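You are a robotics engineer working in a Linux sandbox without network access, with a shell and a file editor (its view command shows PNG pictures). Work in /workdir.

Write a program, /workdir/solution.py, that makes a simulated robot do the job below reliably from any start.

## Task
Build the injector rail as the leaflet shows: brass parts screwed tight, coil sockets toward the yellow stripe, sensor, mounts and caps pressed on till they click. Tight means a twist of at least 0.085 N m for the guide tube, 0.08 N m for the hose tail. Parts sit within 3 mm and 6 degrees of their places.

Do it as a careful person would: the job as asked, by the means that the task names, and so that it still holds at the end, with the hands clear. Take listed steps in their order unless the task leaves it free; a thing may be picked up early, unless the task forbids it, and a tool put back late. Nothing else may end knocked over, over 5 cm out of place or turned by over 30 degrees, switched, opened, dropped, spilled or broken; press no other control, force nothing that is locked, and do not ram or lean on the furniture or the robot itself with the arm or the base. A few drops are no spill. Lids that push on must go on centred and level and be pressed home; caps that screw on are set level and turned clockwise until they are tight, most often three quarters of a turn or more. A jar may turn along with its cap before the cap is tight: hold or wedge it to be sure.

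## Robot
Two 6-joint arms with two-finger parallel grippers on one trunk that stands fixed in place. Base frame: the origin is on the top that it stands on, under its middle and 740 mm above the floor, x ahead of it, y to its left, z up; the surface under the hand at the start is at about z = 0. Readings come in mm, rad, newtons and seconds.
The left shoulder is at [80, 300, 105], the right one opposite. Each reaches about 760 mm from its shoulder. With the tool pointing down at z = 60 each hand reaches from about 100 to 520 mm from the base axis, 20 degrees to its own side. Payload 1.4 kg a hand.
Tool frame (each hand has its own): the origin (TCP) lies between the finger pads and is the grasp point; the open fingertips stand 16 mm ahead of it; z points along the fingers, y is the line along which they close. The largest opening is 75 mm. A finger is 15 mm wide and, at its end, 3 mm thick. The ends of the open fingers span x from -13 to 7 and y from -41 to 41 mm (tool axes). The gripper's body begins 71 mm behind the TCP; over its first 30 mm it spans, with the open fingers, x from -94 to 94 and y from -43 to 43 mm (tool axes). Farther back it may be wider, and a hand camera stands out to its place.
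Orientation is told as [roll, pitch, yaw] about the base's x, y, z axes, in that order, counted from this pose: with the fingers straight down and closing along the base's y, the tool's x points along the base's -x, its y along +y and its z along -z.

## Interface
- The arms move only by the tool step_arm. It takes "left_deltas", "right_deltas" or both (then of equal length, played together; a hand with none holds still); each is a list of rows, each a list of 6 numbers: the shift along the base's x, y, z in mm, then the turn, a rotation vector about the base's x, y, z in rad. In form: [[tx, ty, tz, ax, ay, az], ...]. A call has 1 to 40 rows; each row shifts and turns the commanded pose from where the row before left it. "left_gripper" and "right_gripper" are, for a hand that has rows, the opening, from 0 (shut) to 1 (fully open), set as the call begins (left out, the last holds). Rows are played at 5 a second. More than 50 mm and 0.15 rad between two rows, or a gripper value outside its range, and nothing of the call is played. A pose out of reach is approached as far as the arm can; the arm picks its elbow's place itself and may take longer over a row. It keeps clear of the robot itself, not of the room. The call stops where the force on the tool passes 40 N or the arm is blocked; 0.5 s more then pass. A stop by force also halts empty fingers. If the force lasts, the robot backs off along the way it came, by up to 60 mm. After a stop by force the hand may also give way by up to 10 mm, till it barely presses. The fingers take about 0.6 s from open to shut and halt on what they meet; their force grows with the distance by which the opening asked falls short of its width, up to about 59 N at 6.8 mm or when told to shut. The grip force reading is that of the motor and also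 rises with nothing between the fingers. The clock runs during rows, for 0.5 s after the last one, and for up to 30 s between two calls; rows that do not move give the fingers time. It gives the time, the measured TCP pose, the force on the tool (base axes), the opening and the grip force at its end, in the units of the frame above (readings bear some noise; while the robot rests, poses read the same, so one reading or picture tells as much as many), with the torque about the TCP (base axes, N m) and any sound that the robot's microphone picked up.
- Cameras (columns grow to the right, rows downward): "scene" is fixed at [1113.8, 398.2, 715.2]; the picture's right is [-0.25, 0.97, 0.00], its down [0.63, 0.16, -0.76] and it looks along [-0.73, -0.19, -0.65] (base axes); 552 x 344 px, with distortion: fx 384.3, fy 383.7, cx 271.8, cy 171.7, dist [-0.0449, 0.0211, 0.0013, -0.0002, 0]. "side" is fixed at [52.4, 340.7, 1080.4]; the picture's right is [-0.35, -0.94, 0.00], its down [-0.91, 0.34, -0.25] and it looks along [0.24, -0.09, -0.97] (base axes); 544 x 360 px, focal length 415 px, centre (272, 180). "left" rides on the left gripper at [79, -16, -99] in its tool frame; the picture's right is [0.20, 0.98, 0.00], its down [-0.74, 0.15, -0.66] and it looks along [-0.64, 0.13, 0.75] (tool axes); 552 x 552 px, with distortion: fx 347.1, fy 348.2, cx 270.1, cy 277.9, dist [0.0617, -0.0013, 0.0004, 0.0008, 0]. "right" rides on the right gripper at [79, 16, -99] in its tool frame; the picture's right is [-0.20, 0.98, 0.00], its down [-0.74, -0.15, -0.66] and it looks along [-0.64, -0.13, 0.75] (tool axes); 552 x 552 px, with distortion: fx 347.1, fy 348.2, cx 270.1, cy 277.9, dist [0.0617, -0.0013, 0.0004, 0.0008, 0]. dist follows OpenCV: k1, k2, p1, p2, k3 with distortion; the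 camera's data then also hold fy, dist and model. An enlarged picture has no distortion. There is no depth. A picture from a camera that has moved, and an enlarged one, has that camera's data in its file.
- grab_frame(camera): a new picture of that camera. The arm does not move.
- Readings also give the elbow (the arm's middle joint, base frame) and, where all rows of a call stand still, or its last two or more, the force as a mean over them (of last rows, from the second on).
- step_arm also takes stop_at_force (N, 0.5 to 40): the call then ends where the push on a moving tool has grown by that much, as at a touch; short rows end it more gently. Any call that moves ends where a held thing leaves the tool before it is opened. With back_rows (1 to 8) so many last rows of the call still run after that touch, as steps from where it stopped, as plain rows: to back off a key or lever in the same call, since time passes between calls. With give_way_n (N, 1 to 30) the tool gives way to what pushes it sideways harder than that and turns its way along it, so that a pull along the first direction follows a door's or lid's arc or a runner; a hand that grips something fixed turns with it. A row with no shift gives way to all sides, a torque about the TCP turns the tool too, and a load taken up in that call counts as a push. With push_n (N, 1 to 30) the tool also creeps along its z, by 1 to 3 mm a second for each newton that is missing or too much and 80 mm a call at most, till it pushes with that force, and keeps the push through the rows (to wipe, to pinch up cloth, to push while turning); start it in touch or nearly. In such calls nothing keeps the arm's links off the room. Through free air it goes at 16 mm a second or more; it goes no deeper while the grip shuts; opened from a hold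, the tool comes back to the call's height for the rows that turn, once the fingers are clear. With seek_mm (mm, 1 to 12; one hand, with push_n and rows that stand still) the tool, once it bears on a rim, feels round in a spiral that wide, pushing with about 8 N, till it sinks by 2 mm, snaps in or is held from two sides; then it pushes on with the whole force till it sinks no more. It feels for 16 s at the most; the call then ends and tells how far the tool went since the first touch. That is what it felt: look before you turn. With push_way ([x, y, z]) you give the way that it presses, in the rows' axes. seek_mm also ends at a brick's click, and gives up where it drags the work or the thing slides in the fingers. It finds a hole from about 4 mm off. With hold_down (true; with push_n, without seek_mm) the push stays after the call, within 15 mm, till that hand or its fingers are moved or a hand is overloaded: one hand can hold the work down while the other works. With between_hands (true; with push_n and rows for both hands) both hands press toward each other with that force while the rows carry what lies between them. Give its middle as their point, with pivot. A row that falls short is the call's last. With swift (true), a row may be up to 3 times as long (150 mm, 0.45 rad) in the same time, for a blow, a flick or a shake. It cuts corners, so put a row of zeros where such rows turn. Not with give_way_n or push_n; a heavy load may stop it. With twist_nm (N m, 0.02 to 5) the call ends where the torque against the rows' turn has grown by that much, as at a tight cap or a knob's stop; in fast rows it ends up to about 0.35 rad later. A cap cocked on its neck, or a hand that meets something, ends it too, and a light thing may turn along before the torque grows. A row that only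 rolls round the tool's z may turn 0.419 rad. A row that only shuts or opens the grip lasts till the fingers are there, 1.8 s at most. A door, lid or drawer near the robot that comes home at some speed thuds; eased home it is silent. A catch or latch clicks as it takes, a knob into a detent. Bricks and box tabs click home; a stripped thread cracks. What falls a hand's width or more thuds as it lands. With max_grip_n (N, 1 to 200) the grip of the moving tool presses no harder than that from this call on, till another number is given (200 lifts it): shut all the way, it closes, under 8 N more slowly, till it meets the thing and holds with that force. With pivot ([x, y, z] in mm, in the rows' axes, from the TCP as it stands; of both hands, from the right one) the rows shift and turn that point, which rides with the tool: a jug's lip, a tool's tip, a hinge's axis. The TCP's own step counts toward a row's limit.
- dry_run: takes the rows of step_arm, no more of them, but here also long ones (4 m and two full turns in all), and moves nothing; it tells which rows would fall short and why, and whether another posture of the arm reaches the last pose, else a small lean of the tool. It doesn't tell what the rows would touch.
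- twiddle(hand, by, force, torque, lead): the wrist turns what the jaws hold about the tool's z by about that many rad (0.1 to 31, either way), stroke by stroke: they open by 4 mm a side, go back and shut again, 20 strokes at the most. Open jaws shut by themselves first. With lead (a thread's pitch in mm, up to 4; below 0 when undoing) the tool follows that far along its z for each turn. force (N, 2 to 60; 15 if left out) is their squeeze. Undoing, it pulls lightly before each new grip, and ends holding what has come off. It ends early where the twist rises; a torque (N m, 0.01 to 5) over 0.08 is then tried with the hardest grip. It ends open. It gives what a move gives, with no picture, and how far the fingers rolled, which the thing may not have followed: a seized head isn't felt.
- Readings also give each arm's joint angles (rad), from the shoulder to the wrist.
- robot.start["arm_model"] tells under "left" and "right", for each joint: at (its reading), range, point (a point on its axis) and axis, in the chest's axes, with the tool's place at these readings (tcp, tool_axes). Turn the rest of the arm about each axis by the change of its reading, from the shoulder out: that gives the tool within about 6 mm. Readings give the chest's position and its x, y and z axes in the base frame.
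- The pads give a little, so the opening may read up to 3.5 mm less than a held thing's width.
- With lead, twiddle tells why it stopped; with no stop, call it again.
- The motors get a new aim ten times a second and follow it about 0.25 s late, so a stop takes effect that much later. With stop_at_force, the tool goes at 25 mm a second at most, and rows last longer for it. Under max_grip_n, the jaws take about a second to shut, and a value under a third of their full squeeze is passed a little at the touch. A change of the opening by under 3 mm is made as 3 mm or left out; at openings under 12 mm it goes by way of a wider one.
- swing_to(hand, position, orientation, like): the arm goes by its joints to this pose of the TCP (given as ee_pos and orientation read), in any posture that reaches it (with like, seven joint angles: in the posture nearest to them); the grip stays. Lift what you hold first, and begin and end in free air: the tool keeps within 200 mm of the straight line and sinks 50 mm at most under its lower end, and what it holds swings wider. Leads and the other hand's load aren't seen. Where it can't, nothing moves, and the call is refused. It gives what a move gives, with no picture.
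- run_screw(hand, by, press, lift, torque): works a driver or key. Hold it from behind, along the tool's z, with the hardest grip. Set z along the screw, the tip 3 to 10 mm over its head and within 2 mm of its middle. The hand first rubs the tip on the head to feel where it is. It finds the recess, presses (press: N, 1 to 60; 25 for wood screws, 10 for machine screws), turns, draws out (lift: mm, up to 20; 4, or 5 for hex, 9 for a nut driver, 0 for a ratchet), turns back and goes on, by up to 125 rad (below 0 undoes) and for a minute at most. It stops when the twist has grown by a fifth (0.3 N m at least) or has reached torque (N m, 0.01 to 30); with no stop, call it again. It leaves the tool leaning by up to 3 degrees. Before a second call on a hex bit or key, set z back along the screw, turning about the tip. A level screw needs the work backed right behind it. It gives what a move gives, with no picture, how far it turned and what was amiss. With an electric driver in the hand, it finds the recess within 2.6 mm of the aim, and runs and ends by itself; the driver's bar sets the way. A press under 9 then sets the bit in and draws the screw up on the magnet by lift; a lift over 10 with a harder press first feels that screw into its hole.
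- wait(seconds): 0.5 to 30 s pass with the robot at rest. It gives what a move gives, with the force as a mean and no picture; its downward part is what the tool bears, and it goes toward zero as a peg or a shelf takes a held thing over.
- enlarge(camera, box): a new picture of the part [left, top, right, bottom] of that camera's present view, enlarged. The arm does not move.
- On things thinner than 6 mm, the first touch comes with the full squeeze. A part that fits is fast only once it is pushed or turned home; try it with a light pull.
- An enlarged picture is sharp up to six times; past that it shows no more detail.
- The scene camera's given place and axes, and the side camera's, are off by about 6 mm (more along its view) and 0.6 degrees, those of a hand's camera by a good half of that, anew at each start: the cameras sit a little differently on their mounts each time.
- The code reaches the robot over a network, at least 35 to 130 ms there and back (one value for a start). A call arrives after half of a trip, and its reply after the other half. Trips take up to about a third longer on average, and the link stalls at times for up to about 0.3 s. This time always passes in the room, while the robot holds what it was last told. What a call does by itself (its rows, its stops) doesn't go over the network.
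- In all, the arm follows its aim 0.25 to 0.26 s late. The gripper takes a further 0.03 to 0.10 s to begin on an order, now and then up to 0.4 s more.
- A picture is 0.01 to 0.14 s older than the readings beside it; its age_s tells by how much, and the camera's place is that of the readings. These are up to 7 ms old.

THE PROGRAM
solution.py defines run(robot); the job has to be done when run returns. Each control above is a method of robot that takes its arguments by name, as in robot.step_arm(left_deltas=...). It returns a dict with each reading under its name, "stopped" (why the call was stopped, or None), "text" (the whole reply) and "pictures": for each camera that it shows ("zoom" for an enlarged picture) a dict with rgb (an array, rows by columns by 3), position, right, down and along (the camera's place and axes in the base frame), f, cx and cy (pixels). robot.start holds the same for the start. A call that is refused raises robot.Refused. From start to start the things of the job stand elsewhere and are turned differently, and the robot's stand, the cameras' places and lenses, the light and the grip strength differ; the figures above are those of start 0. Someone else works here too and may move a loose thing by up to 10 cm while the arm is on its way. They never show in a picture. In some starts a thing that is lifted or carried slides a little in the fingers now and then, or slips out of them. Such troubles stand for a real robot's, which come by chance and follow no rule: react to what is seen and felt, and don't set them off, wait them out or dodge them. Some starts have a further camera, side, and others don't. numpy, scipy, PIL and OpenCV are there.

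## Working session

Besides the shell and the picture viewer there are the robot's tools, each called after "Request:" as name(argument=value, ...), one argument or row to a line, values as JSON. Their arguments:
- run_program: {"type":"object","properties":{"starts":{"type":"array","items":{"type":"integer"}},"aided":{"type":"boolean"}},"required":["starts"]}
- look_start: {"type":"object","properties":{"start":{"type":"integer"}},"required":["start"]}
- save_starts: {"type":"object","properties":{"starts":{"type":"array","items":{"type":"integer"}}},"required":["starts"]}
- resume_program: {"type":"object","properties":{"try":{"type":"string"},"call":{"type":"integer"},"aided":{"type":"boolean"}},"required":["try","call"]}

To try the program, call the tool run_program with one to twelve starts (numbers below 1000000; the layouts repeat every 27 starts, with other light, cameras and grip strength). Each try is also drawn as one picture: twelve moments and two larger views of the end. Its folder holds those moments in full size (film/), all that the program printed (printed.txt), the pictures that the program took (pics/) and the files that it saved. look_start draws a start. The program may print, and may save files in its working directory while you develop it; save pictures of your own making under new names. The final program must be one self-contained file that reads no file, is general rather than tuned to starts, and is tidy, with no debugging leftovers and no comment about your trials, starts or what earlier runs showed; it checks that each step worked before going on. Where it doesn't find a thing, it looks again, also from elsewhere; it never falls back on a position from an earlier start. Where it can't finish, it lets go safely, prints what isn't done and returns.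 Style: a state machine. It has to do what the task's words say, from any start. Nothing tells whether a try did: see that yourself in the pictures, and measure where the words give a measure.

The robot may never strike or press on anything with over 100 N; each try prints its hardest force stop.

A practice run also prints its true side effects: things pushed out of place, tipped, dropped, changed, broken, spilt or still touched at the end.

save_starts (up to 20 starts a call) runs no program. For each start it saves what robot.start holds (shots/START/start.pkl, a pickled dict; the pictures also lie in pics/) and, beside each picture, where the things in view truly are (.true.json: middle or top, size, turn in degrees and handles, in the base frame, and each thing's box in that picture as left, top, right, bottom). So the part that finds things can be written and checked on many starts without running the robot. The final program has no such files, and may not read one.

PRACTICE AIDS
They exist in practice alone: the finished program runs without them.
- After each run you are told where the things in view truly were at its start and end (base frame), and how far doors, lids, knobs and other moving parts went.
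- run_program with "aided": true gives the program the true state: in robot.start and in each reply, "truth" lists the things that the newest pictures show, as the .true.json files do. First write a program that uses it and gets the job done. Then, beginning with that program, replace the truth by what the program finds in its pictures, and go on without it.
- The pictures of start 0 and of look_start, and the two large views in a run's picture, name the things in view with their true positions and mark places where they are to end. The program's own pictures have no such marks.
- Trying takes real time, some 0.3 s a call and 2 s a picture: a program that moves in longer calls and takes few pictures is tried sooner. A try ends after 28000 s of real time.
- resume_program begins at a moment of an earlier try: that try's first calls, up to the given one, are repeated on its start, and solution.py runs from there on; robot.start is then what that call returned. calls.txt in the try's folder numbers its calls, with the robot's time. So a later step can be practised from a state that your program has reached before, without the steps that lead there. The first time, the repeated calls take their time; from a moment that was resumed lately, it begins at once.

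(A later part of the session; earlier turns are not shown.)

```bash
cd /workdir && ls . src dev runs | head -120 && wc -l src/*.py && cat src/a_geo.py
```

```text
.:
dev
pics
runs
shots
solution.py
src
start0

dev:
L.py
cal007.pkl
err2.pkl
err2.py
err3.py
errdata.pkl
errfit.py
errmodel.py
exp_cal.py
exp_cal2.py
exp_env.py
exp_fric.py
exp_survey.py
kin0.py
layouts.pkl
plot_fric.py
railfit.py
railfit2.pkl
stats.py
stats2.py
vis0.py

runs:
003_start2
004_start0
005_start0
005_start1
005_start5
005_start6
006_start0
006_start2
006_start4
007_start0
007_start1
007_start10
007_start11
007_start2
007_start3
007_start4
007_start5
007_start6
007_start7
007_start8
007_start9
008_start6
009_start0
009_start6
010_start6
011_start0
011_start11
011_start8

src:
a_geo.py
b_models.py
b_parts.py
c_vision.py
d_calib.py
d_find.py
e_room.py
f_arm.py
  163 src/a_geo.py
   90 src/b_models.py
   37 src/b_parts.py
  211 src/c_vision.py
  183 src/d_calib.py
   45 src/d_find.py
  126 src/e_room.py
  119 src/f_arm.py
  974 total
import itertools
import math

import cv2
import numpy as np
from scipy.spatial import ConvexHull

DEG = math.pi / 180
UP = np.array([0.0, 0.0, 1.0])
HANDS = ("left", "right")


# ------------------------------------------------------------------ geometry

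def rx(a):
    c, s = math.cos(a), math.sin(a)
    return np.array([[1, 0, 0], [0, c, -s], [0, s, c]])


def ry(a):
    c, s = math.cos(a), math.sin(a)
    return np.array([[c, 0, s], [0, 1, 0], [-s, 0, c]])


def rz(a):
    c, s = math.cos(a), math.sin(a)
    return np.array([[c, -s, 0], [s, c, 0], [0, 0, 1]])


def turn(vector):
    return cv2.Rodrigues(np.asarray(vector, float))[0]


def turn_vector(R):
    axis = np.array([R[2, 1] - R[1, 2], R[0, 2] - R[2, 0], R[1, 0] - R[0, 1]]) / 2
    sine, cosine = math.sqrt(axis @ axis), (R[0, 0] + R[1, 1] + R[2, 2] - 1) / 2
    if sine < 1e-4:
        return axis if cosine > 0 else cv2.Rodrigues(np.ascontiguousarray(R))[0].ravel()
    return axis * math.atan2(sine, cosine) / sine


def pose(R=None, p=(0, 0, 0)):
    T = np.eye(4)
    T[:3, 3] = p
    if R is not None:
        T[:3, :3] = R
    return T


def shift(x=0.0, y=0.0, z=0.0):
    return pose(p=(x, y, z))


def flat(x, y, yaw):
    return pose(rz(yaw), (x, y, 0))


def inv(T):
    return pose(T[:3, :3].T, -T[:3, :3].T @ T[:3, 3])


def apply(T, points):
    return np.asarray(points, float) @ T[:3, :3].T + T[:3, 3]


def small(d):
    """The pose that shifts by d[:3] and turns by d[3:]."""
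    return pose(turn(d[3:]), d[:3])


def gap(A, B):
    """The six numbers d with A @ small(d) = B."""
    D = inv(A) @ B
    return np.concatenate([D[:3, 3], turn_vector(D[:3, :3])])


def adjoint(T):
    """Carries a small motion in the frame T over to the frame that T is given in."""
    A = np.zeros((6, 6))
    A[:3, :3] = A[3:, 3:] = T[:3, :3]
    A[:3, 3:] = np.cross(T[:3, 3], T[:3, :3].T).T
    return A


def spread(mm, degrees):
    """The covariance of a pose from its standard deviations."""
    return np.diag(np.concatenate([np.ones(3) * mm, np.ones(3) * degrees * DEG]) ** 2)


def norm(v):
    return float(np.linalg.norm(v))


def angle(a, b):
    return math.acos(np.clip(np.dot(a, b) / norm(a) / norm(b), -1, 1))


def wrap(a):
    return (a + math.pi) % (2 * math.pi) - math.pi


# ---------------------------------------------------------------- kinematics

DOWN = np.diag([-1.0, 1.0, -1.0])
SIDE = {"left": 1, "right": -1}
UPPER_ARM, FOREARM, FOREARM_BEND, WRIST_LINK = 264.0, 252.24, 0.2402, 74.0
WRIST_TO_TCP = np.array([44.0, 0.0, 166.3])
JOINT_LOW = np.array([-2.58, -1.536, 0.035, -1.536, -1.536, -2.059])
JOINT_HIGH = np.array([2.58, 2.059, 3.054, 1.536, 1.536, 2.059])


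def arm_base(hand):
    return np.array([60.0, 300.0 * SIDE[hand], 105.0])


def skeleton(q, hand):
    """Shoulder, elbow, wrist pitch and wrist yaw joints, and the tool's pose."""
    c, s = math.cos(q[0]), math.sin(q[0])
    pitch = q[1] + q[2] + q[3]
    r, z, joints = 20.0, 105.0, []
    for length, a in ((0, 0), (UPPER_ARM, q[1]), (FOREARM, q[1] + q[2] - FOREARM_BEND), (WRIST_LINK, pitch)):
        r, z = r + length * math.sin(a), z + length * math.cos(a)
        joints.append((60 + r * c, 300 * SIDE[hand] + r * s, z))
    R = rz(q[0]) @ ry(pitch) @ rx(-q[4]) @ rz(-q[5])
    return joints, pose(R, R @ WRIST_TO_TCP + joints[3])


def forward(q, hand):
    return skeleton(q, hand)[1]


def inverse(T, hand):
    """The joint angles for a tool pose, elbow up, or None beyond the arm's length."""
    R = T[:3, :3]
    wrist = T[:3, 3] - R @ WRIST_TO_TCP - arm_base(hand)
    swing = math.atan2(wrist[1], wrist[0])
    A = rz(-swing) @ R
    yaw = math.asin(min(1.0, max(-1.0, A[1, 2])))
    pitch = math.atan2(A[0, 2], A[2, 2]) % (2 * math.pi)
    B = (ry(pitch) @ rx(-yaw)).T @ A
    r = math.hypot(wrist[0], wrist[1]) - 20 - WRIST_LINK * math.sin(pitch)
    z = wrist[2] - WRIST_LINK * math.cos(pitch)
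    c = (r * r + z * z - UPPER_ARM ** 2 - FOREARM ** 2) / (2 * UPPER_ARM * FOREARM)
    if abs(c) > 1:
        return None
    bend = math.acos(c)
    shoulder = math.atan2(r, z) - math.atan2(FOREARM * math.sin(bend), UPPER_ARM + FOREARM * c)
    elbow = bend + FOREARM_BEND
    return np.array([swing, shoulder, elbow, pitch - shoulder - elbow, yaw, -math.atan2(B[1, 0], B[0, 0])])


def joint_room(q):
    """How far the joint nearest to its end still is from it."""
    if q is None:
        return -1.0
    return min((q - JOINT_LOW).min(), (JOINT_HIGH - q).min(), q[2] - FOREARM_BEND - 0.1)


def read_pose(reading, hand):
    roll, pitch, yaw = reading[hand + "_orientation"]
    return pose(rz(yaw) @ ry(pitch) @ rx(roll) @ DOWN, reading[hand + "_ee_pos"])
```

```bash
cd /workdir && cat src/b_models.py src/b_parts.py src/c_vision.py
```

```text
# -------------------------------------------------------------------- models

class Model:
    """A rigid thing made of convex solids, each given as (paint, corner points)."""

    def __init__(self, solids, spacing=2.0):
        self.paints = np.array([paint for paint, _ in solids])
        self.corners = [np.array(points, float) for _, points in solids]
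        self.points = np.concatenate(self.corners)
        self.centres = np.array([(p.min(0) + p.max(0)) / 2 for p in self.corners])
        self.radii = np.array([np.linalg.norm(p - c, axis=1).max() for p, c in zip(self.corners, self.centres)])
        planes, samples = [], []
        for k, points in enumerate(self.corners):
            hull = ConvexHull(points)
            planes.append(np.unique(hull.equations.round(5), axis=0))
            for face, others in enumerate(hull.neighbors):
                for j, other in enumerate(others):
                    one, two = hull.equations[face], hull.equations[other]
                    if other > face and one[:3] @ two[:3] < 0.9999:
                        a, b = points[np.delete(hull.simplices[face], j)]
                        n = max(1, round(norm(b - a) / spacing))
                        rest = np.concatenate([(b - a) / norm(b - a), one, two, [k, norm(b - a) / n]])
                        samples += [np.concatenate([a + (b - a) * (i + 0.5) / n, rest]) for i in range(n)]
        most = max(map(len, planes))
        self.planes = np.array([np.concatenate([p, p[[0] * (most - len(p))]]) for p in planes])
        self.samples = np.array(samples)

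    def outline(self, eye):
        """Points on the solids' outlines as seen from eye: place, tangent, outward way, solid, length."""
        s, eye = self.samples, np.append(eye, 1)
        s = s[(s[:, 6:10] @ eye > 0) != (s[:, 10:14] @ eye > 0)]
        return s[:, :3], s[:, 3:6], s[:, 6:9] + s[:, 10:13], s[:, 14].astype(int), s[:, 15]

    def hit(self, eye, rays):
        """For rays of unit length: the distance to the first solid met, and which that is."""
        to = self.centres - eye
        along = rays @ to.T
        ray, solid = np.nonzero((to * to).sum(1) - along ** 2 < self.radii ** 2)
        slope = np.einsum("nfk,nk->nf", self.planes[solid, :, :3], rays[ray])
        t = -(self.planes @ np.append(eye, 1))[solid] / np.where(np.abs(slope) < 1e-9, 1e-9, slope)
        enter = np.where(slope <= -1e-9, t, -np.inf).max(1, initial=-np.inf)
        leave = np.where(slope > -1e-9, t, np.inf).min(1, initial=np.inf)
        met = (enter < leave) & (enter > 0)
        table = np.full(along.shape, np.inf)
        table[ray[met], solid[met]] = enter[met]
        return table.min(1), table.argmin(1)


def box(paint, x, y, z):
    return paint, list(itertools.product(x, y, z))


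def lathe(paint, profile, x=0.0, y=0.0, sides=32):
    """A solid about an upright axis, from (height, radius) pairs."""
    around = np.arange(sides) * 2 * math.pi / sides
    return paint, [(x + r * math.cos(a), y + r * math.sin(a), z) for z, r in profile for a in around]


def rod(paint, r, z0, z1, x=0.0, y=0.0, sides=32):
    return lathe(paint, [(z0, r), (z1, r)], x, y, sides)


def hole(paint, r, z, x=0.0, y=0.0):
    return rod(paint, r, z - 0.05, z + 0.05, x, y)


SEAT_X, SEAT_YS, END_Y, PEG_X = 10.5, (-63.0, -21.0, 21.0, 63.0), 104.0, -30.0
RAIL = Model(
    [box("blue", (-49.3, 49.3), (-149.4, 149.4), (0, 12)),
     box("yellow", (-47.7, -35.5), (-85.1, 85.1), (11.9, 12.1)),
     box("steel", (-9.2, 30.2), (-120.5, 120.5), (12, 36.8)),
     rod("steel", 8, 36.8, 44.8, SEAT_X, END_Y), hole("black", 4.3, 44.8, SEAT_X, END_Y),
     rod("steel", 10.3, 36.8, 49.6, SEAT_X, -END_Y), hole("black", 4.3, 49.6, SEAT_X, -END_Y)]
    + [box("steel", (-42.1, -9.2), (y - 12.5, y + 12.5), (12, 24.6)) for y in (-END_Y, END_Y)]
    + [rod("steel", 8.5, 36.8, 44.9, SEAT_X, y) for y in SEAT_YS]
    + [hole("black", 6.5, 44.9, SEAT_X, y) for y in SEAT_YS]
    + [box("unsure", (-33, -9), (y - 4, y + 4), (18, 26)) for y in SEAT_YS], spacing=5.0)

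FINGER = [("black", [(x, y, z) for z, back, thick in part for x in (back, 4.8) for y in (0, thick)])
          for part in ([(16, -4.8, 2.5), (-12, -30, 6)], [(-12, -30, 6), (-49, -64, 20.5), (-57, -64, 20.5)])]
FINGER += [box("black", (-88, -50), (0, 21), (-57, -42)), box("black", (-93, 5), (-30, 22), (-66, -54))]
PALM = [box("black", (-93, 5), (-48, 48), (-80, -57)), rod("black", 30, -170, -78, -44, sides=12)]


def hand_solids(width):
    """The corner points of the hand's solids in the tool frame."""
    fingers = [(np.array(p) + [0, width / 2, 0]) * [1, s, 1] for s in (1, -1) for _, p in FINGER]
    return fingers + [np.array(p, float) for _, p in PALM]


def nut(z0, z1):
    """The brass parts' hexagon, with a flat toward +x."""
    paint, points = rod("brass", 13.3, z0, z1, sides=6)
    return paint, np.array(points) @ rz(30 * DEG).T


class Kind:
    """A sort of part. Its frame has the origin in its foot and z along its axis."""

    def __init__(self, name, count, paint, solids, radius, zone, stances):
        self.name, self.count, self.paint, self.model = name, count, paint, Model(solids)
        self.radius, self.zone = radius, zone  # where the fingers take it
        self.length = self.model.points[:, 2].max()
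        self.stances = {}
        for stance, tilt in stances.items():
            T = pose(ry(tilt * DEG)) @ shift(z=-self.length / 2)
            self.stances[stance] = shift(z=-apply(T, self.model.points)[:, 2].min()) @ T


PLUNGER = Kind("plunger", 4, "steel", [lathe("steel", [(1.5, 6), (25, 6), (26, 5)]), rod("orange", 5.6, 0, 1.5)],
               6, (2, 26), {"upright": 0, "lying": 90, "inverted": 180})
TUBE = Kind("guide tube", 4, "brass", [nut(0, 12), rod("brass", 8.5, 12, 39), rod("brass", 3.5, 39, 48)],
            8.5, (12, 39), {"lying": 97, "upright": 0})
TAIL = Kind("hose tail", 1, "brass", [nut(0, 16), lathe("brass", [(16, 6), (36, 6), (40, 4.5)])],
            6, (16, 38), {"lying": 102, "upright": 0})
SENSOR = Kind("sensor", 1, "green", [rod("brass", 4, 0, 11), rod("green", 9, 11, 30), rod("black", 7, 30, 38)],
              9, (11, 30), {"lying": 90, "inverted": 180})
MOUNT = Kind("mount", 2, "blue", [rod("blue", 10, 0, 15), rod("steel", 8, 15, 16), rod("steel", 2.5, 16, 25)],
             10, (0, 15), {"lying": 90, "upright": 0})
COIL = Kind("coil", 4, "orange", [rod("steel", 15, 0, 1.5), rod("orange", 14.5, 1.5, 25.5), rod("steel", 15, 25.5, 27),
                                  hole("orange", 9, 27), box("black", (13, 27), (-8, 8), (8, 22))],
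            15, (0, 27), {"upright": 0})
CAP = Kind("cap", 4, "black", [lathe("black", [(0, 11.5), (14, 11.5), (15, 10.5)])],
           11.5, (0, 15), {"upright": 0, "lying": 90})
KINDS = (PLUNGER, TUBE, TAIL, SENSOR, MOUNT, COIL, CAP)


# ------------------------------------------------------------------ pictures

# For each paint: weights on the logarithms of red, green and blue (against the table's colour),
# and the values between which a pixel comes to count as that paint.
TINTS = {
    "blue": ((-1, 0, 1), 0.1, 0.7),
    "yellow": ((0.7, 0.3, -1), 0.15, 0.9),
    "brass": ((0.7, 0.3, -1), 0.15, 0.8),
    "green": ((-0.65, 1, -0.35), 0.08, 0.5),
    "orange": ((1, -0.6, -0.4), 0.2, 0.8),
    "black": ((-1 / 3, -1 / 3, -1 / 3), 0.05, 1.0),
}


def tint(paint, logs):
    weights, low, high = TINTS[paint]
    return np.clip((logs @ np.float32(weights) - low) / (high - low), 0, 1)


def table_colour(pictures):
    """The most common colour in a camera's pictures."""
    pixels = np.concatenate([cv2.blur(p["rgb"], (5, 5))[4:270:8, 4::8].reshape(-1, 3) for p in pictures])
    pixels = pixels[(pixels.min(1) > 50) & (pixels.max(1) < 235)].astype(float)
    chroma = np.log(pixels[:, [0, 2]] / pixels[:, [1]])
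    centre = np.median(chroma, axis=0)
    for radius in (0.08, 0.05, 0.04, 0.04):
        distance = np.linalg.norm(chroma - centre, axis=1)
        near = distance <= max(radius, np.percentile(distance, 10))
        centre = chroma[near].mean(0)
    return np.median(pixels[near, 1]) * np.exp([centre[0], 0, centre[1]])


class View:
    """A hand camera's picture without distortion, with the joint readings that go with it."""

    def __init__(self, picture, hand, q, width, table):
        self.hand, self.q, self.width = hand, q, width
        self.f, self.centre = float(picture["f"]), np.array([picture["cx"], picture["cy"]], float) - 0.5
        rgb = np.float32(picture["rgb"]) * np.float32(128 / table)
        self.size = rgb.shape[1::-1]
        self.inside = np.ones(rgb.shape[:2], bool)
        if picture.get("dist") is not None:
            plain = np.array([[self.f, 0, self.centre[0]], [0, self.f, self.centre[1]], [0, 0, 1]])
            lens = plain.copy()
            lens[1, 1] = picture.get("fy", self.f)
            u, v = cv2.initUndistortRectifyMap(lens, np.array(picture["dist"], float), None, plain,
                                               self.size, cv2.CV_32FC1)
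            rgb = np.maximum(cv2.remap(rgb, u, v, cv2.INTER_CUBIC, borderMode=cv2.BORDER_REPLICATE), 0)
            self.inside = (u > 0) & (v > 0) & (u < self.size[0] - 1) & (v < self.size[1] - 1)
        self.rgb = cv2.GaussianBlur(rgb, (0, 0), 0.7)
        self.valid = self.inside
        self.logs = np.log((self.rgb + 10) / 138)

    def pixels(self, points):
        return points[..., :2] / np.maximum(points[..., 2:], 1.0) * self.f + self.centre

    def rays(self, uv):
        xy = (np.asarray(uv, float) - self.centre) / self.f
        rays = np.concatenate([xy, np.ones_like(xy[..., :1])], axis=-1)
        return rays / np.linalg.norm(rays, axis=-1, keepdims=True)

    def sees(self, uv):
        u, v = np.rint(np.clip(uv, -5, 5000)).astype(int).T
        ok = (u >= 0) & (v >= 0) & (u < self.size[0]) & (v < self.size[1])
        return (ok & self.valid[v * ok, u * ok]).T

    def cover(self, solids, T, grow=0):
        """The pixels that convex solids cover; T is their pose in the camera's frame."""
        mask = np.zeros(self.inside.shape, np.uint8)
        for corners in solids:
            points = apply(T, corners)
            front, back = points[points[:, 2] >= 10], points[points[:, 2] < 10]
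            if len(front) and len(back):
                share = (front[:, None, 2:] - 10) / (front[:, None, 2:] - back[None, :, 2:])
                front = np.concatenate([front, (front[:, None] + share * (back - front[:, None])).reshape(-1, 3)])
            if len(front):
                cv2.fillConvexPoly(mask, cv2.convexHull(np.int32(self.pixels(front) * 8)), 1, shift=3)
        if grow:
            mask = cv2.dilate(mask, cv2.getStructuringElement(cv2.MORPH_ELLIPSE, (2 * grow + 1,) * 2))
        return mask > 0

    def hide_hand(self, mount, margin):
        self.valid = self.inside & ~self.cover(hand_solids(self.width), inv(mount), round(margin * self.f / 140))


def sample(image, uv):
    uv = np.float32(uv)
    return cv2.remap(image, uv[..., 0], uv[..., 1], cv2.INTER_LINEAR, borderMode=cv2.BORDER_REPLICATE)


def first_paint(scene, rays):
    """The distance and paint of what each ray meets first; scene lists (model, pose in the camera)."""
    distance, paint = np.full(len(rays), np.inf), np.full(len(rays), "table", "U8")
    for model, T in scene:
        t, solid = model.hit(inv(T)[:3, 3], rays @ T[:3, :3])
        paint = np.where(t < distance, model.paints[solid], paint)
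        distance = np.minimum(t, distance)
    return distance, paint


class Outline:
    """The part of a model's outline that a view shows, with the paint on either side of it."""

    def __init__(self, view, model, T, others=()):
        points, tangents, outward, solid, length = model.outline(inv(T)[:3, 3])
        place = apply(T, points)
        uv = view.pixels(place)
        along = view.pixels(apply(T, points + 0.1 * tangents)) - uv
        scale = np.linalg.norm(along, axis=1) + 1e-9
        normals = along[:, ::-1] * [1, -1] / scale[:, None]
        normals *= np.sign(((view.pixels(apply(T, points + 0.1 * outward)) - uv) * normals).sum(1))[:, None]
        own = model.paints[solid]
        keep = np.flatnonzero((place[:, 2] > 25) & view.sees(uv) & (own != "unsure"))
        scene, depth = [(model, T), *others], np.linalg.norm(place[keep], axis=1)
        probe = normals[keep] * max(1.0, 0.4 * view.f / max(25.0, norm(T[:3, 3])))
        front, _ = first_paint(scene, place[keep] / depth[:, None])
        _, inner = first_paint(scene, view.rays(uv[keep] - probe))
        _, outer = first_paint(scene, view.rays(uv[keep] + probe))
        good = (front > depth - 0.6) & (inner == own[keep]) & (outer != inner) & (outer != "unsure")
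        keep = keep[good]
        self.view, self.points, self.normals = view, points[keep], normals[keep]
        self.inner, self.outer = inner[good], outer[good]
        self.weight = np.minimum(1.0, length[keep] * scale[keep] * 10 / 3)

    def search(self, T, reach):
        """Looks for the edge across each point. Gives where it is, and how distinct (0 for none)."""
        view, n = self.view, len(self.points)
        uv = view.pixels(apply(T, self.points))
        if not n:
            return uv, np.zeros(0)
        steps = np.arange(-math.ceil(reach) - 4, math.ceil(reach) + 4.1, 0.5)
        lines = uv[:, None] + self.normals[:, None] * steps[:, None]
        rgb = sample(view.rgb, lines)
        logs = np.log((rgb + 10) / 138)
        signal = np.zeros(logs.shape[:2], np.float32)
        tinted = np.zeros(n, bool)
        for paint in TINTS:
            sign = (self.inner == paint) * 1.0 - (self.outer == paint)
            if paint == "black":
                sign[tinted] = 0
            if sign.any():
                signal += sign[:, None] * tint(paint, logs)
                tinted |= sign != 0
        fall = (signal[:, 5:-11] + signal[:, 2:-14] - signal[:, 11:-5] - signal[:, 14:-2]) / 2
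        plain = np.linalg.norm((logs[:, 5:-11] - logs[:, 11:-5]) @ CONTRAST, axis=2)
        fall = np.where(tinted[:, None], fall, np.minimum(plain, 0.6))
        seen = view.sees(lines)
        fall *= seen[:, 2:-14] & seen[:, 14:-2]
        best = (fall * np.exp(-0.5 * (steps[8:-8] / (1.2 * reach)) ** 2)).argmax(1)
        rows = np.arange(n)
        across = rgb[rows, best + 4] - rgb[rows, best + 12]
        chroma = np.isin(self.inner, CHROMATIC) | np.isin(self.outer, CHROMATIC)
        across -= 0.8 * across.mean(1, keepdims=True) * chroma[:, None]
        slope = np.maximum(np.einsum("nsk,nk->ns", rgb[:, :-2] - rgb[:, 2:], across), 0) ** 2
        slope *= np.abs(steps[1:-1] - steps[best + 8, None]) <= 2
        offset = (slope * steps[1:-1]).sum(1) / (slope.sum(1) + 1e-9)
        strength = np.clip(fall[rows, best] * 4 - 0.4, 0, 1) * (slope.sum(1) > 0)
        return uv + self.normals * offset[:, None], strength


CHROMATIC = [paint for paint in TINTS if paint != "black"]
CONTRAST = np.float32([[0.5, 2, 1], [0.5, -2, 1], [0.5, 0, -2]])


class Fit:
    """Fits a model's outline to a view, from an expected pose in the camera and its covariance.

    pose: the fitted pose; step: from the expected pose to it; information: what the edges tell of it;
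    support: the share of the outline that was found; length: how much outline there was to find.
    """

    def __init__(self, view, model, expected, covariance, reach, others=(), first=None):
        prior = np.zeros((7, 7))
        prior[:6, :6], prior[6, 6] = np.linalg.inv(covariance), 1 / 0.25 ** 2
        self.pose, self.support, self.length = expected if first is None else first, 0.0, 0.0
        x, data = np.append(gap(expected, self.pose), 0), np.zeros((7, 7))
        fine = max(2.0, 0.5 * view.f / norm(expected[:3, 3]))
        reaches = [reach * 0.62 ** k for k in range(12) if reach * 0.62 ** k > fine] + [fine, fine]
        for reach in reaches:
            outline = Outline(view, model, self.pose, others)
            found, strength = outline.search(self.pose, reach)
            if np.count_nonzero(strength) < 5:
                self.support = 0.0
                break
            noise, points, normals = max(0.7, reach / 3), outline.points, outline.normals
            for _ in range(3):
                place = apply(self.pose, points)
                miss = ((found - view.pixels(place)) * normals).sum(1) - x[6]
                g = np.column_stack([normals, -(normals * place[:, :2]).sum(1) / place[:, 2]])
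                g = (g * view.f / place[:, 2:]) @ self.pose[:3, :3]
                J = np.column_stack([g, np.cross(points, g), np.ones(len(g))])
                weight = outline.weight * strength / (noise ** 2 + 2 * miss ** 2)
                data = J.T @ (J * weight[:, None])
                d = np.linalg.solve(data + prior, J.T @ (weight * miss) - prior @ x)
                self.pose = self.pose @ small(d[:6])
                x = np.append(gap(expected, self.pose), x[6] + d[6])
            self.length = outline.weight.sum()
            self.support = (outline.weight * strength / (1 + (2 * miss / fine) ** 4)).sum() / self.length
            self.outline, self.found, self.miss, self.strength = outline, found, miss, strength
        self.step, self.surprise = x[:6], math.sqrt(x[:6] @ prior[:6, :6] @ x[:6])
        self.information = data[:6, :6] - np.outer(data[:6, 6], data[6, :6]) / (data[6, 6] + prior[6, 6])
        self.covariance = covariance


def absorb(P, J, fit):
    """A Kalman step for a state with covariance P, on which the fitted pose depends by J."""
    S, H, C = fit.covariance, fit.information, P @ J.T
    P = P - C @ H @ np.linalg.solve(np.eye(6) + S @ H, C.T)
    return C @ np.linalg.solve(S, fit.step), (P + P.T) / 2
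```

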